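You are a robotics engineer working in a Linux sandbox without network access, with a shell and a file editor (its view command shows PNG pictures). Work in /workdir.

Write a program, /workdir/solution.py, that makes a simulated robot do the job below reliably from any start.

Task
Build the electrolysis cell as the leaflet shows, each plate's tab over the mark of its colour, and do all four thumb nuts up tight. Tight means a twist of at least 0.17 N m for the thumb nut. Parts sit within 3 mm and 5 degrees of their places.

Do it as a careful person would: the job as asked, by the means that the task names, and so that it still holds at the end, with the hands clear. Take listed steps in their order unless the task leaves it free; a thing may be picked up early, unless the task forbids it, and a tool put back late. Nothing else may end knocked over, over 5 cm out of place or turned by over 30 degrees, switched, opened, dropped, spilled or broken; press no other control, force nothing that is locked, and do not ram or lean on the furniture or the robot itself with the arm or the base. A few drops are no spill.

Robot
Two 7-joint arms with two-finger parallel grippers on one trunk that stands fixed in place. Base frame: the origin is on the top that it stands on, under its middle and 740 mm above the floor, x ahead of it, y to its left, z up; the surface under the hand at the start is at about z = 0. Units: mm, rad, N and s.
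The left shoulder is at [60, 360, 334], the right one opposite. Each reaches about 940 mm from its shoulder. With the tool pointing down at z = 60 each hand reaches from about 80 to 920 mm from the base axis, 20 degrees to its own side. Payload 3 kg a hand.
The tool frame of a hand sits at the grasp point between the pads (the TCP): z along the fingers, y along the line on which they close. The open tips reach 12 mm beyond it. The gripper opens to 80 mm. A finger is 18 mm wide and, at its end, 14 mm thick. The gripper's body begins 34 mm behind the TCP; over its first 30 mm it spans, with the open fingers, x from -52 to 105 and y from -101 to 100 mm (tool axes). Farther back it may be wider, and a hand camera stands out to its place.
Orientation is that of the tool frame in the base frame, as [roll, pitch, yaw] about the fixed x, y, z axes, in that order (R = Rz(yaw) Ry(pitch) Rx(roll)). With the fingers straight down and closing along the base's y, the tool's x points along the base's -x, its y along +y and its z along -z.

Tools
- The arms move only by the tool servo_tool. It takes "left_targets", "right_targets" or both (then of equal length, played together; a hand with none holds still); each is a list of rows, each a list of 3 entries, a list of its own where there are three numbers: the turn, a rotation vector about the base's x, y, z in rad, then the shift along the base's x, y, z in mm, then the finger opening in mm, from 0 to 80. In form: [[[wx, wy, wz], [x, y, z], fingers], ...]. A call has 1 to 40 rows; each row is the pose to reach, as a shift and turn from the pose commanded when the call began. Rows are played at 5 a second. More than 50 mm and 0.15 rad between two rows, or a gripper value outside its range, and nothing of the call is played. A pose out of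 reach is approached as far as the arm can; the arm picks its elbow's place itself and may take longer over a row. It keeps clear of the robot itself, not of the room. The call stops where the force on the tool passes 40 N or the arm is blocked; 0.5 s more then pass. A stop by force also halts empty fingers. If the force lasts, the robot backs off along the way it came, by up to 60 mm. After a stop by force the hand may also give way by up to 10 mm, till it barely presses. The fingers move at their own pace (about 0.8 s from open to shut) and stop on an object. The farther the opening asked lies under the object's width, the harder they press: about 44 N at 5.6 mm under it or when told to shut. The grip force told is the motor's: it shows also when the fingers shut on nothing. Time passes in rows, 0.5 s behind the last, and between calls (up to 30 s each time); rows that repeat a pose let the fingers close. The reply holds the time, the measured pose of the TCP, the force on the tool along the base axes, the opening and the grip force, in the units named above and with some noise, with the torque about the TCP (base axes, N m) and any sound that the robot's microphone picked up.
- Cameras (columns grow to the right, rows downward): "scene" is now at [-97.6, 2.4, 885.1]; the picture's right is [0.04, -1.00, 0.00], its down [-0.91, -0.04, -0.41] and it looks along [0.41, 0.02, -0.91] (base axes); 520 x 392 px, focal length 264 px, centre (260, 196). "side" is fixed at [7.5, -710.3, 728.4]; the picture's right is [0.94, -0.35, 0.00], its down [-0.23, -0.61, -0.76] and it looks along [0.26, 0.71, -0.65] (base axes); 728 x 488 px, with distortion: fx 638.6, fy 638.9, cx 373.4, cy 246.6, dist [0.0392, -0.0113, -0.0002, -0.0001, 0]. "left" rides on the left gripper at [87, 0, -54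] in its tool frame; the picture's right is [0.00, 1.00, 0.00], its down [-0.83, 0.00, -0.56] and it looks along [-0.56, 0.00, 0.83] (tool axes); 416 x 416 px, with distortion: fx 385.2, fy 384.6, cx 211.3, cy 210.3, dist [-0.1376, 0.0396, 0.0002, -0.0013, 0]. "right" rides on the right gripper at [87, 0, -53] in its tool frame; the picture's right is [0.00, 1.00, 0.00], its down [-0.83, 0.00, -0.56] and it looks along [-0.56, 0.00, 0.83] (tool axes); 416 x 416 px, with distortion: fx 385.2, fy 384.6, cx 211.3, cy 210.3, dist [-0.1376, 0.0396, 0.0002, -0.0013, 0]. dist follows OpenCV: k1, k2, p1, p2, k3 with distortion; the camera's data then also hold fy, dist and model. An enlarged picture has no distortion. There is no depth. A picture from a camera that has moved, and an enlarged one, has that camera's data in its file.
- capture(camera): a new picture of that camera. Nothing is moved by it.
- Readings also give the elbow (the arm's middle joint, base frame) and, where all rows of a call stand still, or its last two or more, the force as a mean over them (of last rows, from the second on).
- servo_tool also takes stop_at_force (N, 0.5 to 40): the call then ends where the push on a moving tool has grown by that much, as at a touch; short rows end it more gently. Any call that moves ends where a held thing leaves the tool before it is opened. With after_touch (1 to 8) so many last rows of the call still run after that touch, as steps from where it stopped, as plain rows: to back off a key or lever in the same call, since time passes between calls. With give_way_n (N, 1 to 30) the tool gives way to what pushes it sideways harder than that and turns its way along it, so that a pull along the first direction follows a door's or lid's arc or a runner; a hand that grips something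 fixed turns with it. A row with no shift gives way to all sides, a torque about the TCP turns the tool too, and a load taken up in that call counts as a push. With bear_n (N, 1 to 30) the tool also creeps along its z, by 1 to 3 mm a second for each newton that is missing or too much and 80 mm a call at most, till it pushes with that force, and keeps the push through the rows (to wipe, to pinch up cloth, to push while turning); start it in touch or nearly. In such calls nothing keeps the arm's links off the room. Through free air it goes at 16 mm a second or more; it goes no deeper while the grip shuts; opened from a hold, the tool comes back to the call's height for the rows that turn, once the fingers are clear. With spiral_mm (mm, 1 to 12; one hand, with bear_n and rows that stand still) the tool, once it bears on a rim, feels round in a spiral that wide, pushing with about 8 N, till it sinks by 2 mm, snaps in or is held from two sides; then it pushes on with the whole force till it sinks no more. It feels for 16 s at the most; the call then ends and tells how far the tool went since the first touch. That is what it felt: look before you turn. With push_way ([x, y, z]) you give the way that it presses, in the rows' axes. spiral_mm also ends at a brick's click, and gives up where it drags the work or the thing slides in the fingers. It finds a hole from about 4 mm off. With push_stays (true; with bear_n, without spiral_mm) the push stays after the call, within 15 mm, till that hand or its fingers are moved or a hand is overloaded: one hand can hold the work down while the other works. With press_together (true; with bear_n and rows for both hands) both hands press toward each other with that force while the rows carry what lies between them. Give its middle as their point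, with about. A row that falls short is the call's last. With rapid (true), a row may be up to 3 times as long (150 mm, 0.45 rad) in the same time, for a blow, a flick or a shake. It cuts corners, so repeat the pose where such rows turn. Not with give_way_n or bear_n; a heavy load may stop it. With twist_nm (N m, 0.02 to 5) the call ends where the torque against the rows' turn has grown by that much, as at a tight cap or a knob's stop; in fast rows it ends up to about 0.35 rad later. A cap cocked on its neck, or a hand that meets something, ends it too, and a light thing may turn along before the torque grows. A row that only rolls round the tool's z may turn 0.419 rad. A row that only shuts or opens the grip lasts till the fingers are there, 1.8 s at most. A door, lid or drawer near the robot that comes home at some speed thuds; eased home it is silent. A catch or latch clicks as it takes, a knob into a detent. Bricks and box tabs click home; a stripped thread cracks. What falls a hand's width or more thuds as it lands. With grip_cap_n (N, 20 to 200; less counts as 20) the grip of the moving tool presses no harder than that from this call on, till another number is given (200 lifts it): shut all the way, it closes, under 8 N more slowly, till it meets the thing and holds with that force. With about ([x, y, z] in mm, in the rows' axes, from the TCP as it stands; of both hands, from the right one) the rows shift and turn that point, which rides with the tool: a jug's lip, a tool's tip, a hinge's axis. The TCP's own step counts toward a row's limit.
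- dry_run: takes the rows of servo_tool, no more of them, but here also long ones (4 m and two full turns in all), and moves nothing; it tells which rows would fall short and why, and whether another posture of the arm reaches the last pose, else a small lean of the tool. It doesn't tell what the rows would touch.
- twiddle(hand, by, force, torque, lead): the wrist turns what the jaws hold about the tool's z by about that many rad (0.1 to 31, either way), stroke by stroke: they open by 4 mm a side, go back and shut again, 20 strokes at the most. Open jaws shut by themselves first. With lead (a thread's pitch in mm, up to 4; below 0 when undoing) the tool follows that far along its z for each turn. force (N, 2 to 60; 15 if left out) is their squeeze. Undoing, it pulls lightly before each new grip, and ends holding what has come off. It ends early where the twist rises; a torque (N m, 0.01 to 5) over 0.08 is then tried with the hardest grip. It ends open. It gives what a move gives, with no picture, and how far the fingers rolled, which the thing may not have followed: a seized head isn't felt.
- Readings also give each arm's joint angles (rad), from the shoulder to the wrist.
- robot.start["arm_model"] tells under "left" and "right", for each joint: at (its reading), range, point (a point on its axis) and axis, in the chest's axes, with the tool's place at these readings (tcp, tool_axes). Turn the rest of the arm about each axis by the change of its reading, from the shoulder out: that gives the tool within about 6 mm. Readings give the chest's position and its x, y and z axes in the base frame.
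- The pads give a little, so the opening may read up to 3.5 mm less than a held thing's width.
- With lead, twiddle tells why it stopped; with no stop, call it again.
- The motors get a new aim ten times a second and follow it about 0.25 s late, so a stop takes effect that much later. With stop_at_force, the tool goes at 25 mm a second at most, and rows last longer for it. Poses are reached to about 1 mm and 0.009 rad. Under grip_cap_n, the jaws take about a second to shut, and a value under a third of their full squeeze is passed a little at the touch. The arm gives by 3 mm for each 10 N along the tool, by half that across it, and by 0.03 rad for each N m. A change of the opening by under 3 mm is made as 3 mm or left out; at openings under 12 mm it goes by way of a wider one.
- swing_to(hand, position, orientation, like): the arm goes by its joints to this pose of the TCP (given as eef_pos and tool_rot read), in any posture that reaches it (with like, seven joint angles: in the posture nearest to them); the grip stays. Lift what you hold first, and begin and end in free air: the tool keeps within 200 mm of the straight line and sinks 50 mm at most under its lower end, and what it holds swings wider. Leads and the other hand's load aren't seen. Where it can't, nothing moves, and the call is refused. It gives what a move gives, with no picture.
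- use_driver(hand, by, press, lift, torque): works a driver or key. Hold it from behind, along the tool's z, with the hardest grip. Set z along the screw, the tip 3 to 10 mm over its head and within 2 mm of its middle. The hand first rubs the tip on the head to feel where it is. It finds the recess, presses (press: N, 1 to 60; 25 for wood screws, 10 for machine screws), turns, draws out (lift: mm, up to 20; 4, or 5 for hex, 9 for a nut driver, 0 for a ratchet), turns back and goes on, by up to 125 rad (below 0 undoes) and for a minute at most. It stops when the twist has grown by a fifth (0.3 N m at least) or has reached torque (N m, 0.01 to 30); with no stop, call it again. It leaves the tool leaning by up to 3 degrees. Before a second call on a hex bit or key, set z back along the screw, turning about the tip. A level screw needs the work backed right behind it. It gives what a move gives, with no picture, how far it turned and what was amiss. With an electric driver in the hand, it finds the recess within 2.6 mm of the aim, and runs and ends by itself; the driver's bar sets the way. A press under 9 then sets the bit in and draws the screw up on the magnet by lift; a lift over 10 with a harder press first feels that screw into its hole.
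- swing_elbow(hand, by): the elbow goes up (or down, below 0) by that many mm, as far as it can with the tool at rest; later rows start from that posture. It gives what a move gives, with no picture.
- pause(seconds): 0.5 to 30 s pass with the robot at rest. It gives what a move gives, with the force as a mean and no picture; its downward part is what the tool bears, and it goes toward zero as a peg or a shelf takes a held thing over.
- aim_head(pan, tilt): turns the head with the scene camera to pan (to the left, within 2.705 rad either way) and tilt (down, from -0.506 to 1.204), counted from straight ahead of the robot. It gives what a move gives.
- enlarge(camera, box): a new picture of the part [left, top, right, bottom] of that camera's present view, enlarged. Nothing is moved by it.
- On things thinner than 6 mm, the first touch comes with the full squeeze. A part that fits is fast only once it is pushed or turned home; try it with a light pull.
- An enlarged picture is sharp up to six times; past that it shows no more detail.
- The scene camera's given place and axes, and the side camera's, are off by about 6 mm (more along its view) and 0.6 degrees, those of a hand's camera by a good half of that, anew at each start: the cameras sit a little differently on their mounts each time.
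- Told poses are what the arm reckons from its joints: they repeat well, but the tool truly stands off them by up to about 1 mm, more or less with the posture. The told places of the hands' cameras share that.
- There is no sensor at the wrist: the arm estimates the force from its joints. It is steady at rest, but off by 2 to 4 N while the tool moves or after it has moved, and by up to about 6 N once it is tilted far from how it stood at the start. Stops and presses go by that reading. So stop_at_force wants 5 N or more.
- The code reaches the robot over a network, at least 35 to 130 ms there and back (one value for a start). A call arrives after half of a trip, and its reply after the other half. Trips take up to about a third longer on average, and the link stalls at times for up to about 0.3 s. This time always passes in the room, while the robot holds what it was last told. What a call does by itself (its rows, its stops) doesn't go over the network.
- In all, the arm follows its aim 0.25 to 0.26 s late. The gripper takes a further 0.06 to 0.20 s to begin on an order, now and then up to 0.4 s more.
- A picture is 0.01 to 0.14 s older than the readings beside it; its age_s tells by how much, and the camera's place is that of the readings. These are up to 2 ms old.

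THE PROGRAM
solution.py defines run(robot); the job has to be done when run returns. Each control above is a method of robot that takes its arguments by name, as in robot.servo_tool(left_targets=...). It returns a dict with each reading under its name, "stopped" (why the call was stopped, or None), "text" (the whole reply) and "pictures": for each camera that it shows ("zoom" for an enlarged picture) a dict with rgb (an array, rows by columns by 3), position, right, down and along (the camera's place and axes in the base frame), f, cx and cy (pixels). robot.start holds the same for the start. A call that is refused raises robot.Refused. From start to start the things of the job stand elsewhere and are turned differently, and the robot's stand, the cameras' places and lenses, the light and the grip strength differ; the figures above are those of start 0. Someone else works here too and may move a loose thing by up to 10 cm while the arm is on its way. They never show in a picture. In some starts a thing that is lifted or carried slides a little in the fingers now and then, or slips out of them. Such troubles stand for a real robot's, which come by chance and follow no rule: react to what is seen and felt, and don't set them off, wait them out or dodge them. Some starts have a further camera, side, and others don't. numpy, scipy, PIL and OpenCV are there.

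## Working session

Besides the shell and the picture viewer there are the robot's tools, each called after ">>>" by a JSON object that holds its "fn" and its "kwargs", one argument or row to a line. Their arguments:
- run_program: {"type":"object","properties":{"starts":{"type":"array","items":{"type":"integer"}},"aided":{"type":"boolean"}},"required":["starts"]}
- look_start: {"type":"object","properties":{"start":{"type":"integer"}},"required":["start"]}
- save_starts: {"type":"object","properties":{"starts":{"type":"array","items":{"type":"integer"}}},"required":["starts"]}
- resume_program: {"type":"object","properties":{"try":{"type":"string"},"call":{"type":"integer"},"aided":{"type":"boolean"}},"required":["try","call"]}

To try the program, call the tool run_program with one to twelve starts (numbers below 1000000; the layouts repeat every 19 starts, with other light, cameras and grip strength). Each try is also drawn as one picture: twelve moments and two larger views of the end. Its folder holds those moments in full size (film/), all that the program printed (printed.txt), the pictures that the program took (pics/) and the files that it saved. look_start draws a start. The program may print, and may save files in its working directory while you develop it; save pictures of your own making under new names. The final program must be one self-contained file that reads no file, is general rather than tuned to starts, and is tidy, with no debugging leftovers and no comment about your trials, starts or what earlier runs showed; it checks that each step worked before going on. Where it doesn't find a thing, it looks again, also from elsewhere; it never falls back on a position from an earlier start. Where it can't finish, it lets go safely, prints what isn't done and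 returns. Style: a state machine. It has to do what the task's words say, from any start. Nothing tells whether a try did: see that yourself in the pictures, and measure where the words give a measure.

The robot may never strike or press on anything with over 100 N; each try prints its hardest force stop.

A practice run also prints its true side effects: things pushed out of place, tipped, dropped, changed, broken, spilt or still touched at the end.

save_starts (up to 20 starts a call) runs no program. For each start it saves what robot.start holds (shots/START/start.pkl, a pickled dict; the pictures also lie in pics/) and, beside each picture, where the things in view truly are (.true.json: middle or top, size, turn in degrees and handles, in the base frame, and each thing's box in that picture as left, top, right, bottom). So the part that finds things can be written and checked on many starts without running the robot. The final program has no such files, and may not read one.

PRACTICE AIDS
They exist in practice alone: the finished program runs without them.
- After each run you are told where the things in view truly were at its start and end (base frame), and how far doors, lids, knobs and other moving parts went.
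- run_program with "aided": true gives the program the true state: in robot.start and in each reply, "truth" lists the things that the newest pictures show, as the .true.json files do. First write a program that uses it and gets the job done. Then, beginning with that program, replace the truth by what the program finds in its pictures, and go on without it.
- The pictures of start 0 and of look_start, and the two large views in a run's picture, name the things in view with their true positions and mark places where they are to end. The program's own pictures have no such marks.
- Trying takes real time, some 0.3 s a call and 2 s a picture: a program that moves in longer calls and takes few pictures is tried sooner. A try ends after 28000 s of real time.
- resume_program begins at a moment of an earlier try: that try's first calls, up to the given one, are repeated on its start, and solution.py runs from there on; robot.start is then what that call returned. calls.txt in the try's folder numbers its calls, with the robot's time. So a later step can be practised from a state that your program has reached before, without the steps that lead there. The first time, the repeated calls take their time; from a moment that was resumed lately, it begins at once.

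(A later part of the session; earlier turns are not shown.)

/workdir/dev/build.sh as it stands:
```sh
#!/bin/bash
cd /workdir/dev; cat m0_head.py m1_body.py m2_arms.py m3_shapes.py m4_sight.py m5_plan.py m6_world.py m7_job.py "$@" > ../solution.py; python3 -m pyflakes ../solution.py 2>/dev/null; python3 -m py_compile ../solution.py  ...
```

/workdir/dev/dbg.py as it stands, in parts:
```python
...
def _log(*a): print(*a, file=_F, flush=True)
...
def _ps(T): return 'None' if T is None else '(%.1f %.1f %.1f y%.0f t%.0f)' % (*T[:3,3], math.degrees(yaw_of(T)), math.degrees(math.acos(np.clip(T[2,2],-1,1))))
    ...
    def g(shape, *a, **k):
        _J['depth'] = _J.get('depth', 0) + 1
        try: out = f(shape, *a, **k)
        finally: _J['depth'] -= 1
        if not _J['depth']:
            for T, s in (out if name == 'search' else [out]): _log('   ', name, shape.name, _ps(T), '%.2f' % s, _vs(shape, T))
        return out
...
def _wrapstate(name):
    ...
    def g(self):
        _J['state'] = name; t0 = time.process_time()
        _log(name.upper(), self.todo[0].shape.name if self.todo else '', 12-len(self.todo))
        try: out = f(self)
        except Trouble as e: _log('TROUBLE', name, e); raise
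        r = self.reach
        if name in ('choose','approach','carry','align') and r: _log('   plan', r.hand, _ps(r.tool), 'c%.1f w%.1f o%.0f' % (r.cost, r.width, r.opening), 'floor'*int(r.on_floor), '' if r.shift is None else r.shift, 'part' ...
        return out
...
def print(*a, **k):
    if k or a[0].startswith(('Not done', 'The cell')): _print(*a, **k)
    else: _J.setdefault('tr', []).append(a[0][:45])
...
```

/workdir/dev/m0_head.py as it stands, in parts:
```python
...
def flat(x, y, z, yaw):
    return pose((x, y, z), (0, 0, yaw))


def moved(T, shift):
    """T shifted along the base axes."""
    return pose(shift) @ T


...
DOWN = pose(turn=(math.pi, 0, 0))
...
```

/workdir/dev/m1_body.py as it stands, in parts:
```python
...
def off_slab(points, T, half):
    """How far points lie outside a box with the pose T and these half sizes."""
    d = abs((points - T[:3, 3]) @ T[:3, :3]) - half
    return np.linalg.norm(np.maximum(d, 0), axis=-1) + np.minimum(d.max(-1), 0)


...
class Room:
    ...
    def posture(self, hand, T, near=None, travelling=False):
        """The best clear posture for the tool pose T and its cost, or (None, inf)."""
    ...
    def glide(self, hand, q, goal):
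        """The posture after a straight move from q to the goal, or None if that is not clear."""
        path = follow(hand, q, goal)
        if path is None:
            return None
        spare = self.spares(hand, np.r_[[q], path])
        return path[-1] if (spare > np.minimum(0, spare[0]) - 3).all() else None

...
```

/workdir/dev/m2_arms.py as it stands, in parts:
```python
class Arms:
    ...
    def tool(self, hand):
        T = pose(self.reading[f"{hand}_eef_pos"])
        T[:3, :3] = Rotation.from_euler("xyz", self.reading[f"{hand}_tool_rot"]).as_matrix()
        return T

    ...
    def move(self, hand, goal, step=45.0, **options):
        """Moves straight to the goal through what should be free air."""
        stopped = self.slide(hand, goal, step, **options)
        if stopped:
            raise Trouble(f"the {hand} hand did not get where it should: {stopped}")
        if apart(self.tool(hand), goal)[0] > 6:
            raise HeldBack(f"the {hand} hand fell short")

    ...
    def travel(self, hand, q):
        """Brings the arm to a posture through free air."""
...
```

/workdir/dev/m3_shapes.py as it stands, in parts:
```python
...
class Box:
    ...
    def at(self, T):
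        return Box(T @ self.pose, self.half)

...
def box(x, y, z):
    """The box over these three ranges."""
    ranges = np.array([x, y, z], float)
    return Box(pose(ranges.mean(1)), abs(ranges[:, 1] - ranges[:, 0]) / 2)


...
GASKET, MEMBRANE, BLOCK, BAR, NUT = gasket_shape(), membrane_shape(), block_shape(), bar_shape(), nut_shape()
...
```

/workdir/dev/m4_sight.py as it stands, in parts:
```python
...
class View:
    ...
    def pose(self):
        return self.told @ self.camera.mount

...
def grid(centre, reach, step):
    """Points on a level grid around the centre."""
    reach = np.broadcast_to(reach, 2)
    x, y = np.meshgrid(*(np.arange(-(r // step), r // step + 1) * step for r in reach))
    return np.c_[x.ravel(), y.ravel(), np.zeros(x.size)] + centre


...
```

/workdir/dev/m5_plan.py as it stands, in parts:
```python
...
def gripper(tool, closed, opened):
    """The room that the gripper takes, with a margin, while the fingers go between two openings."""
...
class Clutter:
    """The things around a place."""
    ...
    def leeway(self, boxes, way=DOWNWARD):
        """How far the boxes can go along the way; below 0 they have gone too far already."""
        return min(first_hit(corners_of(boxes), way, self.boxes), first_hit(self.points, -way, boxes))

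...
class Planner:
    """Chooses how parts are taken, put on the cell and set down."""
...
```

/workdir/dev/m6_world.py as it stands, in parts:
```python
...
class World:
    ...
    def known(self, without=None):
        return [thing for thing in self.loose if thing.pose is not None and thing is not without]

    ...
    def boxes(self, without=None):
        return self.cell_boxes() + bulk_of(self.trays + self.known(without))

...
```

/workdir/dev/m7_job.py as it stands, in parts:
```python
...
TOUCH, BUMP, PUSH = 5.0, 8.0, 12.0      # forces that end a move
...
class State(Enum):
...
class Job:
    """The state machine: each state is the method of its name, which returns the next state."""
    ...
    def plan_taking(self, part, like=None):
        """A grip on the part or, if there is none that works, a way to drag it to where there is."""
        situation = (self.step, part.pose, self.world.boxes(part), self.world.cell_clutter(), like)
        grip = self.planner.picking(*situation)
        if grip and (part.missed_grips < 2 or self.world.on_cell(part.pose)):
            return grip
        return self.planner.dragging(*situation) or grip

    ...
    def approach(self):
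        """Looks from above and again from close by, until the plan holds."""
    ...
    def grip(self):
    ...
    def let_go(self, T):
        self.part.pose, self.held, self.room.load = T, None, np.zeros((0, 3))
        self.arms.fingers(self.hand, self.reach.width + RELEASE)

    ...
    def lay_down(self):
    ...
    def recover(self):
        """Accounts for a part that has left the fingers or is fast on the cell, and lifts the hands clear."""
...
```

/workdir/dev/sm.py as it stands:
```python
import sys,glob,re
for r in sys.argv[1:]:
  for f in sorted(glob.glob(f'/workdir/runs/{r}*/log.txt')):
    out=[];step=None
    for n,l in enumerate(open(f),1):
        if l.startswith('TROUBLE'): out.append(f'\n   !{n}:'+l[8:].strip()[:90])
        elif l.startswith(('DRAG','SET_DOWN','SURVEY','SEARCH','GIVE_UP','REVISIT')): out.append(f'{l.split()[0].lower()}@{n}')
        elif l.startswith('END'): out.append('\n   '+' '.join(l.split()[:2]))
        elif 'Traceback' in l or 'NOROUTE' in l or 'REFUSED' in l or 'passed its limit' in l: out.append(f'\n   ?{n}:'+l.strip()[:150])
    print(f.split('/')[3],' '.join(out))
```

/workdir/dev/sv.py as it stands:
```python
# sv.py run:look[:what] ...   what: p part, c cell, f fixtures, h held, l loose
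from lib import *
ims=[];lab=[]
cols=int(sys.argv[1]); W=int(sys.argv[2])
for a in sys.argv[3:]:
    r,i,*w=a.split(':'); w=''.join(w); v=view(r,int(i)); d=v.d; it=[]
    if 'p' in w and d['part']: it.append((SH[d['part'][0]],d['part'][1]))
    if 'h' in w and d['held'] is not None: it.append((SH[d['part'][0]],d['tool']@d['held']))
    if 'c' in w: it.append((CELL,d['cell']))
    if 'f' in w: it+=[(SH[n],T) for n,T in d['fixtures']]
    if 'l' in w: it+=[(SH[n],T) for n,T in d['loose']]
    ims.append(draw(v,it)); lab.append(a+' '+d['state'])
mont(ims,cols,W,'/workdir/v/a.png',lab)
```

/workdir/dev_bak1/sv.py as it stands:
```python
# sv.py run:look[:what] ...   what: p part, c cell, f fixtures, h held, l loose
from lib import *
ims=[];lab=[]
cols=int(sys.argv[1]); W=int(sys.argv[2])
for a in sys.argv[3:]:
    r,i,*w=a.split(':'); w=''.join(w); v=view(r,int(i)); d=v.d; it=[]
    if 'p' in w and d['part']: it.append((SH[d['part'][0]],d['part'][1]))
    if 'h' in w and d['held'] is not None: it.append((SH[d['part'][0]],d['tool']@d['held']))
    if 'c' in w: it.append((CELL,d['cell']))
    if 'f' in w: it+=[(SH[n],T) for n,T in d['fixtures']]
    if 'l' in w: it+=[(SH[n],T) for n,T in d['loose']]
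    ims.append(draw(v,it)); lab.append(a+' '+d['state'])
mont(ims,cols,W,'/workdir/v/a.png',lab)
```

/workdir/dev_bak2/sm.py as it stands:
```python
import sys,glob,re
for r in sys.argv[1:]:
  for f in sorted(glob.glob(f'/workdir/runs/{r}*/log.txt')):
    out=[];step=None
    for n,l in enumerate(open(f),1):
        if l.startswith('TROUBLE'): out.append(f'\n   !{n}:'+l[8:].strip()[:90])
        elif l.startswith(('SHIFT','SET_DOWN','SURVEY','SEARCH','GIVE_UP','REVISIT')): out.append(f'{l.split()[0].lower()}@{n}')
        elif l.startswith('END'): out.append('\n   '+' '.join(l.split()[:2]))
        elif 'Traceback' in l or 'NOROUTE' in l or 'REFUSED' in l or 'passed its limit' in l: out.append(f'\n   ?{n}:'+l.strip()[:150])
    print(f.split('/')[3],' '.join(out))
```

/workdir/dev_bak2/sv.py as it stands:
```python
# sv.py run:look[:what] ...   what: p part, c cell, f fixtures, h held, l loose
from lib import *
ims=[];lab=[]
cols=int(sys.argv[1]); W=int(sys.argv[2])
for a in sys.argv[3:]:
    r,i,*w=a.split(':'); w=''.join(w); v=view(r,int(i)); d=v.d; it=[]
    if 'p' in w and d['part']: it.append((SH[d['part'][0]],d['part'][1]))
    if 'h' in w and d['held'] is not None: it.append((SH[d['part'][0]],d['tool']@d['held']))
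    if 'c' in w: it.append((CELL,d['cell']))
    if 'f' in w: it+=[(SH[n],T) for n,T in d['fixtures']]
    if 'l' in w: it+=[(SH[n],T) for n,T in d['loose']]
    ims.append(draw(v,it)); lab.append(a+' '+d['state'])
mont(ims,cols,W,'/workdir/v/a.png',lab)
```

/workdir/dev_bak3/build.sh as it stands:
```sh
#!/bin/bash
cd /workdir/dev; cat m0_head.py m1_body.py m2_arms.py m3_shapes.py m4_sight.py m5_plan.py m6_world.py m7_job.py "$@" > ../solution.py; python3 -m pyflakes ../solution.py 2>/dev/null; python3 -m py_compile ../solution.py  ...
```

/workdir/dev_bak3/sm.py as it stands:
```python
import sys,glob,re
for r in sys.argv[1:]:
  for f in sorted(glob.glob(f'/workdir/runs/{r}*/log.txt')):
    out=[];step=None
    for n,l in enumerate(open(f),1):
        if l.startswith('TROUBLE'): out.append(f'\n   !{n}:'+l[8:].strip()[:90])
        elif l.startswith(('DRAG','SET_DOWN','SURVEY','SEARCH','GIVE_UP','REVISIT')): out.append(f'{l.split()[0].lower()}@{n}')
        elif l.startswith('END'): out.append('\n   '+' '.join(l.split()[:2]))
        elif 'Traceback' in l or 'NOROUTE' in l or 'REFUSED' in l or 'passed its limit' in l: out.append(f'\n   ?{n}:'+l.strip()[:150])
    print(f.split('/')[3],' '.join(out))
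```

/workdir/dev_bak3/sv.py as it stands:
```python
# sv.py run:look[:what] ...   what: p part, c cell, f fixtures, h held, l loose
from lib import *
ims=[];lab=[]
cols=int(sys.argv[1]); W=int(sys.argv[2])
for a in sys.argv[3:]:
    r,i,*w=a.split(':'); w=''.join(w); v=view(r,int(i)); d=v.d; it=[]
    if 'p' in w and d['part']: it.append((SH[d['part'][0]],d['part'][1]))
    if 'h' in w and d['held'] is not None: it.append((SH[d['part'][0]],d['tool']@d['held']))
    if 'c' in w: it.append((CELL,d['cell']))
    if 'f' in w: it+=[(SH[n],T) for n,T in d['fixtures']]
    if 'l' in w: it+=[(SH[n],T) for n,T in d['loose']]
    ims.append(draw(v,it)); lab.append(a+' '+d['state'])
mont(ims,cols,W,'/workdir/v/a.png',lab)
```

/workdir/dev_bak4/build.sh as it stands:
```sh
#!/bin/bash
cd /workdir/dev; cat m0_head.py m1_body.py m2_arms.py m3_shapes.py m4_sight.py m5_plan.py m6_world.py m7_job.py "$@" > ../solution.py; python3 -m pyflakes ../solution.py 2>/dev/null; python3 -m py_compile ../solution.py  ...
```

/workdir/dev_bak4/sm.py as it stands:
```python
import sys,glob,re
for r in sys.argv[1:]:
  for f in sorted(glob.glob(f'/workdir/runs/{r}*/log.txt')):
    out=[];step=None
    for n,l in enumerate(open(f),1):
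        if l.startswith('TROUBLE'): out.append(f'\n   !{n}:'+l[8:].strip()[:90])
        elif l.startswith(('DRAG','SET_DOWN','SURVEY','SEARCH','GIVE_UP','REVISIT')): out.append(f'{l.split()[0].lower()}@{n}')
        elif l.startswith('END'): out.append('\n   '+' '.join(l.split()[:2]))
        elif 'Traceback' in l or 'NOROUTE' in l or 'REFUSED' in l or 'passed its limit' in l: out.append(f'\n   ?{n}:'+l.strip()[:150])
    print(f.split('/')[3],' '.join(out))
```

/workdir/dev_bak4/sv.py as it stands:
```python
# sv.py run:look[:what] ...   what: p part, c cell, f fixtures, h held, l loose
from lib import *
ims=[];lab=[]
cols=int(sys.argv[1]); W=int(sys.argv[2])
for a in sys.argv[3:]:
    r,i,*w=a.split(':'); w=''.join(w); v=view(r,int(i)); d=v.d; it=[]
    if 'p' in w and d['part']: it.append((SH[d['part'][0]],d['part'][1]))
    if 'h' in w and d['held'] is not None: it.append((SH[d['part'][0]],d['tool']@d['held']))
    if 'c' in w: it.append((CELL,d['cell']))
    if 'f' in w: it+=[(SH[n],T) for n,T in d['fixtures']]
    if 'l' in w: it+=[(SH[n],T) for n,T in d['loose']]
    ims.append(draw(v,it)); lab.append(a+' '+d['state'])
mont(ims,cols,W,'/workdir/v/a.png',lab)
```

```bash
cd /workdir/dev; cat x3.py; echo ----; cat xlib.py; grep -n "^CHOOSE thumb nut" -A3 ../runs/029_start44/log.txt | cut -c1-160 | head -20; grep -n "^CHECK clamp bar 7" -B2 -A5 ../runs/029_start44/log.txt | cut -c1-160
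```

```text
def run(robot):
    room=Room(); A=Arms(robot,room); _J['truth']=[]; _J['state']='x'; h='right'
    room.leaflet=flat(535,36,0,0); room.cell=flat(300.7,121.3,0,math.radians(138)); P=Planner(room,A.joints); A.opening[h]=33.
    def tr(p):
        A.call('capture',camera=h)
        t=min([t for t in _J['truth'] if t['name']=='thumb nut'],key=lambda t:math.dist(t['centre'][:2],p[:2]))
        return t['yaw']
    def pair():
        w=A.width(h); m=A.torque(h); A.fingers(h,30); return round(m-A.torque(h),2),w
    def goto(k):
        R=P.turning(np.r_[RODS[k],79.0]); assert R.hand==h
        A.travel(h,R.high); A.move(h,R.back(25)); A.move(h,R.tool,step=5); A.settle(h,R.tool,.4); return R
    try:
        R=goto(0); p=R.tool[:3,3]; _log('T',tr(p)); a=0
        for k in range(16):
            A.fingers(h,0,grip_cap_n=200); w0=A.width(h); A.roll(h,.23,step=.115); a+=.23
            _log('A',round(a,2),w0,pair(),tr(p))
        A.roll(h,-a); A.settle(h,R.tool,.4); a=0
        for k in range(14):
            A.fingers(h,0,grip_cap_n=200); w0=A.width(h); A.roll(h,.06,step=.03); a+=.06
            _log('B',round(a,2),w0,pair())
        _log('T',tr(p)); A.retreat(R,HOVER)
        for nut,thr,st in ((1,.15,.1),(2,.2,.05),(3,.25,.1)):
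            R=goto(nut); p=R.tool[:3,3]; _log('T',tr(p)); a=0
            for k in range(11):
                A.fingers(h,0,grip_cap_n=200); w0=A.width(h); y0=yaw_of(A.tool(h))
                n=int(.9/st); rows=[[[0,0,-st*i],[0,0,0],0] for i in range(1,n+1)]
                s=A.play(h,rows,None,twist_nm=thr); d=(y0-yaw_of(A.tool(h))+.2)%math.tau-.2; a+=d
                _log('C',thr,'turned %.2f'%d,bool(s),w0,pair(),tr(p))
                if a>2.6: A.roll(h,-a); A.settle(h,R.tool,.4); a=0
            A.retreat(R,HOVER)
    except Exception: _log(traceback.format_exc())
----
import numpy as np, cv2, pickle, math
from scipy.spatial.transform import Rotation as Rot
def down(yaw): return Rot.from_euler('xyz',[math.pi,0,yaw]).as_matrix()
class Rec:
    def __init__(s,robot):
        s.r=robot; s.log=[]; s.last=robot.start; s.n=0
        s.cmd={h:s.pose(h) for h in('left','right')}; s.open={h:robot.start[h+'_gripper_width'] for h in('left','right')}
        s.log.append(('start',{},robot.start))
    def pose(s,h): return np.array(s.last[h+'_eef_pos'],float),Rot.from_euler('xyz',s.last[h+'_tool_rot']).as_matrix()
    def call(s,name,tag='',**k):
        r=getattr(s.r,name)(**k); s.n+=1
        if 'left_eef_pos' in r: s.last=r
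        s.log.append((name,dict(k,tag=tag),r)); return r
    def save(s): pickle.dump(s.log,open('log.pkl','wb'))
    def move(s,h,p=None,R=None,o=None,v=45,w=0.14,hold=0,turn=None,quiet=False,**k):
        p0,R0=s.cmd[h]
        p=p0 if p is None else np.array(p,float); R=R0 if R is None else R
        if o is not None: s.open[h]=o
        rv=Rot.from_matrix(R@R0.T).as_rotvec()
        if turn is not None: rv=np.array([0,0,turn]); R=Rot.from_rotvec(rv).as_matrix()@R0
        n=max(1,math.ceil(np.linalg.norm(p-p0)/v),math.ceil(np.linalg.norm(rv)/w))
        rows=[[(rv*t).tolist(),((p-p0)*t).tolist(),s.open[h]] for t in list(np.arange(1,n+1)/n)+[1]*hold]
        r=s.call('servo_tool',**{h+'_targets':rows},**k)
        s.cmd[h]=(p,R)
        pm,Rm=s.pose(h)
        if not quiet: print(s.n,h,'to',p.round(1),'err',(pm-p).round(1),(Rot.from_matrix(Rm@R.T).as_rotvec()*1e3).round(0),'F',r[h+'_wrist_force'],'w',r[h+'_gripper_width'],r[h+'_gripper_force'],r['stopped'] or '', np.round(r[h+'_joint angles'],2))
        if r['stopped']: s.cmd[h]=(pm,Rm)
        return r
    def cap(s,c,tag=''): return s.call('capture',tag=tag,camera=c)
    def zoom(s,c,box,tag=''): return s.call('enlarge',tag=tag,camera=c,box=box)
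    def look(s,h,target,yaw,dist,o=None,tilt=0,**k):
        R=down(yaw)@Rot.from_rotvec([0,tilt,0]).as_matrix()
        c=np.array([87,0,-53.5])+dist*np.array([-.562,0,.827])
        return s.move(h,np.array(target)-R@c,R,o,**k)
def extra(r): return [l for l in r['text'].split('\n') if not l.startswith(('left_','right_','chest','head','clock','truth'))]
491:CHOOSE thumb nut 8
492-   plan left (311.2 -120.7 14.5 y105 t180) c0.7 w24.0 o34   part (311.2 -120.7 7.5 y0 t0) held None cpu6
493-APPROACH thumb nut 8
494-  #303 388.9 servo l  [ 311.1 -120.7  124.6] y105 t0 w 24.0 g 0.0 F [1.0, 0.9, 2.2] Mz -0.01  
--
581:CHOOSE thumb nut 9
582-   plan left (218.5 21.2 14.5 y-75 t180) c1.2 w24.0 o34   part (218.5 21.2 7.5 y0 t0) held None cpu4
583-APPROACH thumb nut 9
584-  #338 442.0 swing l  [218.2  21.3 124. ] y-75 t0 w 32.4 g 0.0 F [1.5, 0.1, 2.8] Mz -0.07  
--
666:CHOOSE thumb nut 10
667-   plan right (489.5 -178.2 18.5 y180 t180) c1.3 w24.0 o34   part (489.5 -178.2 11.5 y0 t0) held None cpu3
668-APPROACH thumb nut 10
669-  #370 496.3 swing l  [431.6 245.  822.2] y112 t34 w 32.0 g 0.1 F [1.9, -0.2, 1.3] Mz -0.13  
--
762:CHOOSE thumb nut 11
763-   plan right (402.8 -353.6 18.5 y105 t180) c1.0 w24.0 o34   part (402.8 -353.6 11.5 y0 t0) held None cpu1
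764-APPROACH thumb nut 11
765-  #409 554.9 swing r  [ 402.6 -353.6  128.1] y105 t0 w 32.0 g 0.1 F [-0.7, 1.6, -0.5] Mz -0.08  
484-  #299 378.6 servo l  [339.3  -8.7 101.8] y96 t1 w 24.0 g 0.0 F [1.4, 1.2, 0.5] Mz -0.16  
485-  #300 379.9 servo l  [339.2  -8.2 168.6] y96 t0 w 24.0 g 0.2 F [0.8, 0.1, 0.7] Mz -0.22  
486:CHECK clamp bar 7
487-  look 55 l
488-    best_fit cell base (365.1 -7.4 -0.1 y6 t0) 0.65  err[-0.9 -0.4 -0.1] tt0
489-    fit cell base (365.1 -7.4 -0.1 y6 t0) 0.68  err[-0.9 -0.4 -0.1] tt0
490-    best_fit clamp bar (339.8 -11.0 66.3 y-84 t2) 0.77  err[-0.2 -2.  -1.7] tt0
491-CHOOSE thumb nut 8
```

```bash
cd /workdir/dev; python3 - <<'E'
def sub(f,a,b):
    s=open(f).read(); assert s.count(a)==1,(f,a,s.count(a)); open(f,'w').write(s.replace(a,b))
sub('dbg.py',"""        except Trouble as e: _log('TROUBLE', name, e); raise
""","""        except Trouble as e: _log('TROUBLE', name, e); raise
        except Exception: _log(traceback.format_exc()); raise
""")
E
cat > e14.py <<'E'

_choose, _grips = Job.choose, Planner.grips
def _flip(self, part):
    self.part = part
    Planner.grips = lambda P, *a: [g for g in _grips(P, *a) if g.tool[2, 0] < -0.4]
    try:
        self.reach = self.plan_taking(part)
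        if self.reach is None or self.reach.shift is not None or self.approach() is not State.GRIP: return
    finally: Planner.grips = _grips
    self.grip()
    A, h = self.arms, self.hand
    best = None
    for spot in sorted(grid((380, 0, 0), (100, 300), 40), key=lambda s: math.dist(s, part.place)):
        if min(off_slab(spot, b.pose, b.half) for b in self.world.boxes(part)) < 55: continue
        for n in range(12):
            T = flat(*spot[:2], 48, n * math.tau / 12) @ DOWN @ pose(turn=(0, 1.25, 0))
            q, c = self.room.posture(h, moved(T, (0, 0, 90)), None, True)
            if q is not None and self.room.glide(h, q, T) is not None and Clutter(self.world.boxes(part), spot, 300).leeway(gripper(T, 24, 40) + [box((-50, 50), (-50, 50), (-250, -100)).at(T)]) > 3 and (best is None or c < best[0]): best = c, q, T
        if best: break
    if not best: return self.lay_down()
    A.travel(h, best[1]); A.move(h, best[2], step=15, stop_at_force=BUMP)
    self.let_go(flat(*best[2][:2, 3], 7.5, 0)); A.move(h, moved(best[2], (0, 0, 90)), step=20)
def _first(self):
    if not _J.get('flipped'):
        _J['flipped'] = True; self.todo = self.todo[8:]
        for part in [p for p in self.world.known() if p.shape is NUT]:
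            try: _flip(self, part)
            except Trouble as e: _log('FLIP TROUBLE', e); self.recover()
        self.troubles = 0; self.planner.failed = []
        _log('FLIPPED')
    return _choose(self)
Job.choose = _first
Job.run_down = lambda self: State.FINISH
E
./build.sh dbg.py e14.py
```

```text
2488 ../solution.py
```

>>> {"fn": "run_program", "kwargs": {
  "starts": [44,48],
  "aided": true
}}

```text
start 44: the program ran to its end; ended at 446 s after 282 calls; force stops 0; side effects: none; picture: runs/031_start44/film.png
truly, at the start (base frame, mm): cell base middle [366.0, -7.0, 40.0], turned 6.0 degrees; cell gasket middle [255.0, 352.0, 20.0], turned -91.0 degrees; anode plate middle [360.0, 207.0, 20.0], turned -90.0 degrees; membrane frame middle [357.0, 341.0, 20.0], turned -75.0 degrees; cathode plate middle [278.0, 200.0, 20.0], turned -90.0 degrees; cell gasket middle [463.0, 202.0, 20.0], turned -83.0 degrees; top cell block middle [236.0, -293.0, 9.0], turned -161.0 degrees; clamp bar middle [401.0, -225.0, 18.0], turned -93.0 degrees; clamp bar middle [404.0, -279.0, 18.0], turned -90.0 degrees; thumb nut middle [404.0, -353.0, 12.0], turned -84.0 degrees; thumb nut middle [222.0, 21.0, 8.0], turned -98.0 degrees; thumb nut middle [313.0, -119.0, 8.0], turned 138.0 degrees; thumb nut middle [490.0, -178.0, 12.0], turned 70.0 degrees; leaflet middle [627.0, -20.0, 133.0], turned -89.0 degrees
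truly, at the end (base frame, mm): cell base middle [365.0, -6.0, 40.0], turned 6.0 degrees; cell gasket middle [255.0, 352.0, 20.0], turned -91.0 degrees; anode plate middle [360.0, 207.0, 20.0], turned -90.0 degrees; membrane frame middle [357.0, 341.0, 20.0], turned -75.0 degrees; cathode plate middle [278.0, 200.0, 20.0], turned -90.0 degrees; cell gasket middle [463.0, 202.0, 20.0], turned -83.0 degrees; top cell block middle [236.0, -293.0, 9.0], turned -161.0 degrees; clamp bar middle [401.0, -226.0, 18.0], turned -94.0 degrees; clamp bar middle [404.0, -279.0, 18.0], turned -90.0 degrees; thumb nut middle [395.0, -43.0, 85.0], turned -6.0 degrees; thumb nut middle [335.0, 31.0, 85.0], turned -140.0 degrees; thumb nut middle [343.0, -49.0, 85.0], turned 149.0 degrees; thumb nut middle [387.0, 36.0, 85.0], turned 7.0 degrees
Not done: not all thumb nuts are tight

start 48: the program ran to its end; ended at 791 s after 481 calls; force stops 0; side effects: none; picture: runs/031_start48/film.png
truly, at the start (base frame, mm): cell base middle [200.0, 37.0, 40.0], turned 8.0 degrees; cell gasket middle [267.0, 345.0, 20.0], turned -98.0 degrees; anode plate middle [366.0, 207.0, 20.0], turned -74.0 degrees; membrane frame middle [366.0, 343.0, 20.0], turned -99.0 degrees; cathode plate middle [265.0, 193.0, 20.0], turned -90.0 degrees; cell gasket middle [468.0, 192.0, 20.0], turned -88.0 degrees; top cell block middle [161.0, -217.0, 9.0], turned -27.0 degrees; clamp bar middle [399.0, -193.0, 18.0], turned -85.0 degrees; clamp bar middle [432.0, -237.0, 15.0], turned -93.0 degrees; thumb nut middle [468.0, -27.0, 8.0], turned 45.0 degrees; thumb nut middle [356.0, -384.0, 8.0], turned 20.0 degrees; thumb nut middle [320.0, 29.0, 8.0], turned 148.0 degrees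; thumb nut middle [411.0, 2.0, 8.0], turned -5.0 degrees; leaflet middle [629.0, 0.0, 133.0], turned -90.0 degrees
truly, at the end (base frame, mm): cell base middle [200.0, 37.0, 40.0], turned 8.0 degrees; cell gasket middle [267.0, 345.0, 20.0], turned -98.0 degrees; anode plate middle [366.0, 207.0, 20.0], turned -74.0 degrees; membrane frame middle [366.0, 343.0, 20.0], turned -99.0 degrees; cathode plate middle [265.0, 193.0, 20.0], turned -90.0 degrees; cell gasket middle [468.0, 192.0, 20.0], turned -88.0 degrees; top cell block middle [161.0, -217.0, 9.0], turned -27.0 degrees; clamp bar middle [399.0, -193.0, 18.0], turned -85.0 degrees; clamp bar middle [432.0, -237.0, 15.0], turned -93.0 degrees; thumb nut middle [231.0, 1.0, 85.0], turned 132.0 degrees; thumb nut middle [179.0, -6.0, 85.0], turned -33.0 degrees; thumb nut middle [169.0, 73.0, 85.0], turned 72.0 degrees; thumb nut middle [220.0, 80.0, 85.0], turned -142.0 degrees
Not done: not all thumb nuts are tight
```

```bash
cd /workdir/dev; python3 sm.py 031; for s in 44 48; do echo == $s; awk '/FLIPPED/{f=1} f' ../runs/031_start$s/log.txt | grep "locate thumb\|^SET_DOWN\|^THREAD\|TROUBLE\|^DRAG\|^GRIP\|search thumb" | cut -c1-110 | awk '{printf "%s | ", $0} /THREAD/{print ""}' | sed 's/    locate thumb nut //g; s/thumb nut //g; s/  */ /g' ; done
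```

```text
031_start44 
   !197:approach the thumb nut is not where it was search@203 
   END 446.1
031_start48 set_down@315 set_down@368 set_down@517 set_down@564 set_down@611 set_down@753 set_down@800 
   END 790.5
== 44
(295.0 -174.9 7.6 y0 t1) 0.77 err[-1. 0.1 -0.4] tt0 | (296.0 -210.1 10.2 y16 t20) 0.44 err[ 1. -0.1 2.2] tt0 | (296.2 -210.0 7.8 y-90 t20) 0.30 err[ 1.2 0. -0.2] tt0 | TROUBLE approach the is not where it was | search (208.3 -177.9 6.7 y0 t1) 0.76 err[-0.7 0.1 -1.3] tt0 | search (279.9 -260.4 -1.5 y166 t90) 0.09 err[-15.1 -50.4 -9.5] tt0 | search (314.8 -7.1 9.8 y-120 t48) 0.01 err[124.8 -41.1 1.8] tt0 | (294.7 -209.8 7.0 y0 t0) 0.77 err[-0.3 0.2 -1. ] tt0 | (294.7 -209.6 7.4 y0 t0) 0.76 err[-0.3 0.4 -0.6] tt0 | GRIP 8 | THREAD 8 | 
(225.4 -140.3 7.9 y0 t0) 0.76 err[-0.6 -0.3 -0.1] tt0 | (224.8 -140.1 7.5 y0 t0) 0.76 err[-1.2 -0.1 -0.5] tt0 | GRIP 9 | THREAD 9 | 
(208.6 -178.0 7.8 y-0 t0) 0.76 err[-0.4 -0. -0.2] tt0 | (208.9 -178.1 7.7 y-0 t0) 0.76 err[-0.1 -0.1 -0.3] tt0 | GRIP 10 | THREAD 10 | 
(189.4 34.5 6.7 y0 t1) 0.76 err[-0.6 0.5 -1.3] tt0 | (189.6 34.2 7.6 y0 t1) 0.74 err[-0.4 0.2 -0.4] tt0 | GRIP 11 | THREAD 11 | 
== 48
(415.0 3.1 -6.0 y90 t90) 0.03 err[ -5. 74.1 -14. ] tt0 | (419.5 -71.8 12.6 y0 t1) 0.71 err[-0.5 -0.8 4.6] tt0 | (418.9 -70.5 8.3 y0 t1) 0.78 err[-1.1 0.5 0.3] tt0 | (419.5 -70.7 7.1 y0 t1) 0.76 err[-0.5 0.3 -0.9] tt0 | GRIP 8 | THREAD 8 | 
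(350.4 6.9 -6.0 y-15 t90) 0.02 err[ 57.4 -31.1 -14. ] tt180 | (292.2 38.3 8.9 y0 t179) 0.46 err[-0.8 0.3 0.9] tt180 | (292.4 37.9 6.0 y-0 t0) 0.73 err[-0.6 -0.1 -2. ] tt180 | (296.4 37.8 -3.4 y105 t20) 0.55 err[ 3.4 -0.2 -11.4] tt180 | (292.7 38.1 2.1 y90 t20) 0.58 err[-0.3 0.1 -5.9] tt180 | (293.2 38.2 1.8 y90 t20) 0.45 err[ 0.2 0.2 -6.2] tt180 | GRIP 9 | SET_DOWN 9 | (356.7 -43.0 8.9 y-0 t180) 0.63 err[0.7 0. 0.9] tt180 | (362.6 -46.3 19.7 y-135 t47) 0.32 err[ 6.6 -3.3 11.7] tt180 | (244.6 -31.7 12.0 y0 t90) 0.51 err[1.6 0.3 1. ] tt90 | (243.7 -31.4 10.2 y0 t90) 0.50 err[ 0.7 0.6 -0.8] tt90 | (244.1 -31.0 12.1 y0 t90) 0.42 err[1.1 1. 1.1] tt90 | GRIP 9 | SET_DOWN 9 | (330.5 -103.1 6.9 y0 t0) 0.75 err[ 0.5 -0.1 -1.1] tt0 | (330.5 -103.0 6.7 y0 t0) 0.77 err[ 0.5 -0. -1.3] tt0 | (330.7 -102.8 7.3 y-0 t0) 0.74 err[ 0.7 0.2 -0.7] tt0 | GRIP 9 | THREAD 9 | 
(479.6 -114.6 -5.4 y165 t90) 0.04 err[-42.4 -78.6 -16.4] tt90 | (521.0 -35.7 11.7 y87 t90) 0.59 err[-1. 0.3 0.7] tt90 | (521.2 -35.2 11.7 y88 t91) 0.49 err[-0.8 0.8 0.7] tt90 | (522.7 -35.8 10.4 y88 t89) 0.53 err[ 0.7 0.2 -0.6] tt90 | GRIP 10 | SET_DOWN 10 | (399.0 -0.8 11.1 y0 t1) 0.76 err[-1. -0.8 3.1] tt180 | (398.3 -0.6 9.1 y0 t179) 0.61 err[-1.7 -0.6 1.1] tt180 | (398.2 -0.5 8.3 y-0 t180) 0.54 err[-1.8 -0.5 0.3] tt180 | GRIP 10 | SET_DOWN 10 | (403.2 2.9 12.2 y-46 t91) 0.49 err[ 0.2 -0.1 1.2] tt90 | (404.0 3.6 11.5 y-46 t90) 0.56 err[1. 0.6 0.5] tt90 | (404.2 3.4 11.5 y-46 t90) 0.51 err[1.2 0.4 0.5] tt90 | GRIP 10 | SET_DOWN 10 | (395.5 0.3 7.1 y0 t0) 0.75 err[ 0.5 0.3 -0.9] tt0 | (394.6 0.5 7.8 y-0 t1) 0.77 err[-0.4 0.5 -0.2] tt0 | (394.6 0.2 7.2 y0 t0) 0.74 err[-0.4 0.2 -0.8] tt0 | GRIP 10 | THREAD 10 | 
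(355.4 -43.7 8.7 y0 t1) 0.75 err[-0.6 -0.7 0.7] tt180 | (354.9 -43.4 9.0 y0 t179) 0.61 err[-1.1 -0.4 1. ] tt180 | (354.5 -43.5 8.2 y0 t180) 0.57 err[-1.5 -0.5 0.2] tt180 | GRIP 11 | SET_DOWN 11 | (367.9 -32.2 13.3 y-46 t90) 0.53 err[-0.1 -0.2 2.3] tt90 | (369.0 -31.9 13.8 y-45 t88) 0.61 err[1. 0.1 2.8] tt90 | (369.0 -31.8 11.4 y-45 t90) 0.45 err[1. 0.2 0.4] tt90 | GRIP 11 | SET_DOWN 11 | (369.1 -35.8 7.5 y0 t1) 0.75 err[ 0.1 0.2 -0.5] tt0 | (368.0 -36.8 8.6 y0 t1) 0.77 err[-1. -0.8 0.6] tt0 | (368.4 -36.8 7.7 y-0 t1) 0.75 err[-0.6 -0.8 -0.3] tt0 | GRIP 11 | THREAD 11 | 
```

```bash
cd /workdir/dev; sed -n '176,199p' ../runs/031_start44/log.txt | cut -c1-170; n=$(sed -n '176,199p' ../runs/031_start44/log.txt | grep look | tail -1 | awk '{print $2}'); python3 sv.py 2 500 031_start44:$((n-1)):l 031_start44:$n:l
```

```text
  #129 201.1 servo l  [ 312.1 -120.6  129.9] y-75 t27 w 22.4 g 28.2 F [-0.6, 0.4, 1.0] Mz -0.1  
  #130 203.6 servo l  [ 224.8 -142.9  129.1] y-90 t27 w 22.4 g 27.5 F [0.8, 2.0, 0.6] Mz 0.1  
  #131 204.8 servo l  [ 224.7 -143.5   65.1] y-90 t27 w 22.4 g 27.7 F [-0.1, 1.1, 0.8] Mz 0.03  
  #132 206.7 servo l {'stop_at_force': 8.0} [ 225.6 -142.9   32.3] y-90 t27 w 22.4 g 27.7 F [-1.0, 1.9, 1.1] Mz -0.02  
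  #133 208.6 servo l {'stop_at_force': 5.0} [ 224.8 -144.    20.1] y-90 t27 w 22.4 g 28.7 F [0.1, 1.6, 2.0] Mz 0.11 stopped in row 6 (left hand): the force on the tool ch
  #134 209.6 servo l  [ 224.8 -143.9   20. ] y-90 t27 w 32.4 g 0.1 F [0.5, 1.7, 1.4] Mz 0.11  
  #135 210.9 servo l  [ 225.2 -143.2   64.6] y-90 t27 w 32.4 g 0.0 F [-0.8, 1.6, 0.9] Mz -0.29  
  #136 212.1 servo l  [ 225.2 -143.2  129.8] y-91 t27 w 32.4 g 0.1 F [0.5, 1.8, 0.7] Mz -0.02  
FLIPPED
CHOOSE thumb nut 8
   plan left (295.0 -175.0 14.5 y-60 t180) c1.3 w24.0 o34   part (295.0 -175.0 7.5 y60 t0) held None cpu7
APPROACH thumb nut 8
  #137 220.5 servo l  [ 295.3 -174.7  124.5] y-60 t0 w 32.4 g 0.1 F [0.2, 0.5, 1.2] Mz 0.08  
  look 18 l
    locate thumb nut (295.0 -174.9 7.6 y0 t1) 0.77  err[-1.   0.1 -0.4] tt0
    best_fit bar tray (419.7 -250.7 -0.5 y-0 t0) 0.73 
  #140 224.4 servo l  [ 295.1 -174.6  124.4] y-60 t0 w 32.4 g 0.0 F [0.3, 0.5, 1.2] Mz 0.07  
  #141 227.6 servo l {'stop_at_force': 12.0} [ 294.8 -175.    59.7] y-60 t0 w 32.4 g 0.1 F [0.6, 1.3, 2.1] Mz -0.05  
  look 19 l
    locate thumb nut (296.0 -210.1 10.2 y16 t20) 0.44  err[ 1.  -0.1  2.2] tt0
    locate thumb nut (296.2 -210.0 7.8 y-90 t20) 0.30  err[ 1.2  0.  -0.2] tt0
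TROUBLE approach the thumb nut is not where it was
RECOVER thumb nut 8
  #144 230.4 servo l  [ 295.3 -174.8   95.1] y-60 t0 w 32.4 g 0.1 F [0.6, 0.4, 0.7] Mz -0.06  
```

View /workdir/v/a.png

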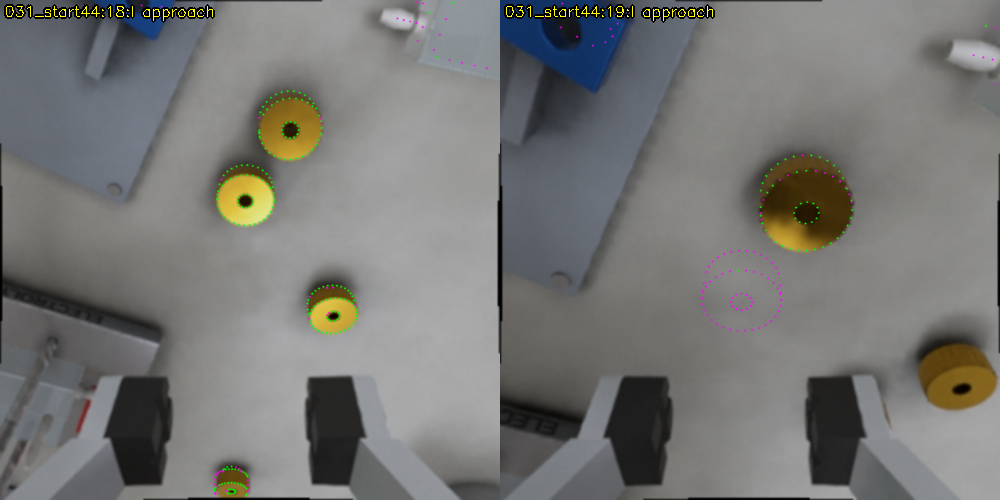

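```bash
cd /workdir/dev; cat > e15.py <<'E'

_rng = np.random.default_rng()
def _upset(name, when):
    f = getattr(Job, name)
    def g(self):
        key = (name, len(self.todo))
        if when(12 - len(self.todo)) and key not in _J:
            _J[key] = True
            a = math.atan2(-self.room.cell[1, 3], 330 - self.room.cell[0, 3]) + _rng.uniform(-1.3, 1.3); r = _rng.uniform(60, 100)
            self.room.cell = moved(self.room.cell, (r * math.cos(a), r * math.sin(a), 0)) @ flat(0, 0, 0, _rng.uniform(-0.4, 0.4))
            _log('UPSET', _ps(self.room.cell))
        return f(self)
    setattr(Job, name, g)
_upset('carry', lambda n: n in (0, 3, 5, 7, 9)); _upset('run_down', lambda n: True); _upset('tighten', lambda n: True)
E
./build.sh dbg.py e15.py
```

```text
2469 ../solution.py
```

>>> {"fn": "run_program", "kwargs": {
  "starts": [50,45],
  "aided": true
}}

```text
start 50: the program ran to its end; ended at 1405 s after 1143 calls; force stops 0; side effects: none; picture: runs/032_start50/film.png
truly, at the start (base frame, mm): cell base middle [306.0, 14.0, 40.0], turned -90.0 degrees; cell gasket middle [264.0, 343.0, 20.0], turned -100.0 degrees; anode plate middle [375.0, 216.0, 20.0], turned -89.0 degrees; membrane frame middle [373.0, 342.0, 20.0], turned -87.0 degrees; cathode plate middle [259.0, 209.0, 20.0], turned -94.0 degrees; cell gasket middle [457.0, 197.0, 20.0], turned -84.0 degrees; top cell block middle [150.0, 94.0, 9.0], turned 103.0 degrees; clamp bar middle [390.0, -254.0, 18.0], turned -89.0 degrees; clamp bar middle [421.0, -305.0, 17.0], turned -99.0 degrees; thumb nut middle [422.0, -46.0, 8.0], turned -172.0 degrees; thumb nut middle [139.0, -169.0, 8.0], turned 92.0 degrees; thumb nut middle [491.0, -253.0, 12.0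], turned -151.0 degrees; thumb nut middle [533.0, -348.0, 8.0], turned 80.0 degrees; leaflet middle [629.0, 0.0, 133.0], turned -90.0 degrees
truly, at the end (base frame, mm): cell base middle [306.0, 14.0, 40.0], turned -91.0 degrees; cell gasket middle [306.0, 14.0, 44.0], turned -91.0 degrees; anode plate middle [306.0, 25.0, 34.0], turned -91.0 degrees; membrane frame middle [306.0, 15.0, 38.0], turned -91.0 degrees; cathode plate middle [306.0, 2.0, 41.0], turned -91.0 degrees; cell gasket middle [306.0, 14.0, 31.0], turned -91.0 degrees; top cell block middle [306.0, 14.0, 55.0], turned -90.0 degrees; clamp bar middle [305.0, -11.0, 68.0], turned -91.0 degrees; clamp bar middle [306.0, 40.0, 68.0], turned -91.0 degrees; thumb nut middle [346.0, -12.0, 79.0], turned -29.0 degrees; thumb nut middle [346.0, 39.0, 79.0], turned -168.0 degrees; thumb nut middle [266.0, 40.0, 79.0], turned 15.0 degrees; thumb nut middle [266.0, -12.0, 79.0], turned -30.0 degrees
The cell is built and its four nuts are tight.

start 45: the program ran to its end; ended at 1521 s after 1186 calls; force stops 0; side effects: none; picture: runs/032_start45/film.png
truly, at the start (base frame, mm): cell base middle [274.0, 65.0, 40.0], turned -131.0 degrees; cell gasket middle [215.0, 395.0, 20.0], turned -90.0 degrees; anode plate middle [316.0, 271.0, 20.0], turned -84.0 degrees; membrane frame middle [306.0, 401.0, 20.0], turned -84.0 degrees; cathode plate middle [223.0, 270.0, 20.0], turned -82.0 degrees; cell gasket middle [405.0, 245.0, 20.0], turned -90.0 degrees; top cell block middle [172.0, -184.0, 9.0], turned 68.0 degrees; clamp bar middle [340.0, -172.0, 18.0], turned -92.0 degrees; clamp bar middle [372.0, -228.0, 17.0], turned -88.0 degrees; thumb nut middle [350.0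, -358.0, 8.0], turned 118.0 degrees; thumb nut middle [128.0, 29.0, 8.0], turned -97.0 degrees; thumb nut middle [100.0, -33.0, 8.0], turned -166.0 degrees; thumb nut middle [405.0, 18.0, 8.0], turned -179.0 degrees; leaflet middle [570.0, -32.0, 133.0], turned -93.0 degrees
truly, at the end (base frame, mm): cell base middle [274.0, 64.0, 40.0], turned -131.0 degrees; cell gasket middle [274.0, 64.0, 44.0], turned -131.0 degrees; anode plate middle [282.0, 74.0, 34.0], turned -131.0 degrees; membrane frame middle [274.0, 64.0, 38.0], turned -131.0 degrees; cathode plate middle [265.0, 55.0, 41.0], turned -131.0 degrees; cell gasket middle [274.0, 64.0, 31.0], turned -131.0 degrees; top cell block middle [274.0, 64.0, 55.0], turned 49.0 degrees; clamp bar middle [258.0, 45.0, 68.0], turned -131.0 degrees; clamp bar middle [291.0, 84.0, 68.0], turned -131.0 degrees; thumb nut middle [227.0, 71.0, 79.0], turned -134.0 degrees; thumb nut middle [287.0, 19.0, 79.0], turned 24.0 degrees; thumb nut middle [321.0, 58.0, 79.0], turned 27.0 degrees; thumb nut middle [261.0, 110.0, 79.0], turned -82.0 degrees
The cell is built and its four nuts are tight.
```

```bash
cd /workdir/dev; python3 sm.py 032; for s in 50 45; do grep -A45 UPSET ../runs/032_start$s/log.txt | grep "UPSET\|locate cell\|search cell" | cut -c1-100; done
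```

```text
032_start45 
   !171:grip the part slipped out of the fingers search@178 
   !324:align the cell is not where it was 
   !390:grip the part slipped out of the fingers search@395 
   !489:align the cell is not where it was 
   !791:align the cell is not where it was 
   END 1521.4
032_start50 
   !252:choose there is no way to take the cathode plate as it seems to lie search@255 
   !295:align the cell is not where it was 
   END 1405.1
UPSET (361.4 -27.5 0.0 y-101 t0)
    locate cell base (305.6 14.3 0.1 y-91 t0) 0.76  err[-0.4  0.3  0.1] tt0
UPSET (398.0 -23.4 0.0 y-92 t0)
    locate cell base (384.3 23.0 7.6 y-90 t0) 0.38  err[78.3  9.   7.6] tt0
    search cell base (308.9 14.8 -6.5 y-90 t0) 0.83  err[ 2.9  0.8 -6.5] tt0
    search cell base (605.6 176.9 -2.4 y11 t0) 0.21  err[299.6 162.9  -2.4] tt0
    search cell base (306.5 147.5 0.6 y92 t0) 0.16  err[  0.5 133.5   0.6] tt0
UPSET (328.2 -45.7 0.0 y-73 t0)
    locate cell base (306.3 14.3 0.0 y-91 t0) 0.75  err[0.3 0.3 0. ] tt0
UPSET (333.8 -66.6 0.0 y-70 t0)
    locate cell base (306.4 14.1 -1.3 y-91 t0) 0.58  err[ 0.4  0.1 -1.3] tt0
UPSET (386.9 -34.2 0.0 y-105 t0)
    locate cell base (305.1 14.5 -0.1 y-91 t0) 0.58  err[-0.9  0.5 -0.1] tt0
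UPSET (362.3 46.7 0.0 y-96 t0)
    locate cell base (305.1 14.0 0.6 y-91 t0) 0.69  err[-0.9  0.   0.6] tt0
UPSET (298.0 -54.3 0.0 y-87 t0)
    locate cell base (305.7 14.2 0.1 y-90 t0) 0.65  err[-0.3  0.2  0.1] tt0
UPSET (320.8 -9.0 0.0 y-130 t0)
    locate cell base (272.7 64.8 -0.6 y-130 t0) 0.61  err[-1.3 -0.2 -0.6] tt0
UPSET (331.0 26.6 0.0 y-144 t0)
    locate cell base (437.1 123.2 3.2 y-124 t0) 0.13  err[163.1  58.2   3.2] tt0
    search cell base (272.6 64.4 7.3 y-130 t0) 0.73  err[-1.4 -0.6  7.3] tt0
    search cell base (211.0 370.2 1.6 y-89 t0) 0.17  err[-63.  305.2   1.6] tt0
    search cell base (553.9 145.7 1.3 y9 t0) 0.12  err[279.9  80.7   1.3] tt0
UPSET (294.8 -1.1 0.0 y-152 t0)
    locate cell base (261.0 33.2 3.6 y-116 t0) 0.22  err[-13.  -31.8   3.6] tt0
    search cell base (270.8 65.7 6.6 y-130 t0) 0.71  err[-3.2  0.7  6.6] tt0
    search cell base (304.4 13.7 -4.7 y-40 t0) 0.20  err[ 30.4 -51.3  -4.7] tt0
UPSET (277.6 -1.8 0.0 y-136 t0)
    locate cell base (273.6 65.0 -0.1 y-130 t0) 0.55  err[-0.4 -0.  -0.1] tt0
UPSET (335.7 27.5 0.0 y-135 t0)
    locate cell base (263.1 83.7 2.3 y-144 t0) 0.20  err[-10.9  18.7   2.3] tt0
    search cell base (270.9 65.0 8.6 y-130 t0) 0.66  err[-3.1 -0.   8.6] tt0
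    search cell base (254.9 82.5 0.7 y-110 t0) 0.18  err[-19.1  17.5   0.7] tt0
    search cell base (307.8 106.0 2.8 y-142 t0) 0.09  err[33.8 41.   2.8] tt0
UPSET (343.7 95.5 0.0 y-109 t0)
    locate cell base (273.2 65.4 -0.1 y-131 t0) 0.64  err[-0.8  0.4 -0.1] tt0
UPSET (283.8 -2.7 0.0 y-132 t0)
    locate cell base (273.6 65.8 -0.5 y-131 t0) 0.72  err[-0.4  0.8 -0.5] tt0
```

```bash
cd /workdir; ls runs/032_start50/pics | head -12; ls v | head -50; python3 - <<'E'
import cv2,glob
f=sorted(glob.glob('/workdir/runs/032_start50/pics/*zoom*.png'))
print(f[:6]); im=cv2.imread(f[4]); print(im.shape); cv2.imwrite('/workdir/v/a.png',cv2.resize(im,None,fx=2,fy=2,interpolation=cv2.INTER_CUBIC))
E
```

```text
000_left.json
000_left.png
000_right.json
000_right.png
000_scene.json
000_scene.png
000_side.json
000_side.png
007_scene.json
007_scene.png
008_zoom.json
008_zoom.png
a.png
b.png
c.png
['/workdir/runs/032_start50/pics/008_zoom.png', '/workdir/runs/032_start50/pics/009_zoom.png', '/workdir/runs/032_start50/pics/010_zoom.png', '/workdir/runs/032_start50/pics/011_zoom.png', '/workdir/runs/032_start50/pics/012_zoom.png', '/workdir/runs/032_start50/pics/013_zoom.png']
(392, 520, 3)
```

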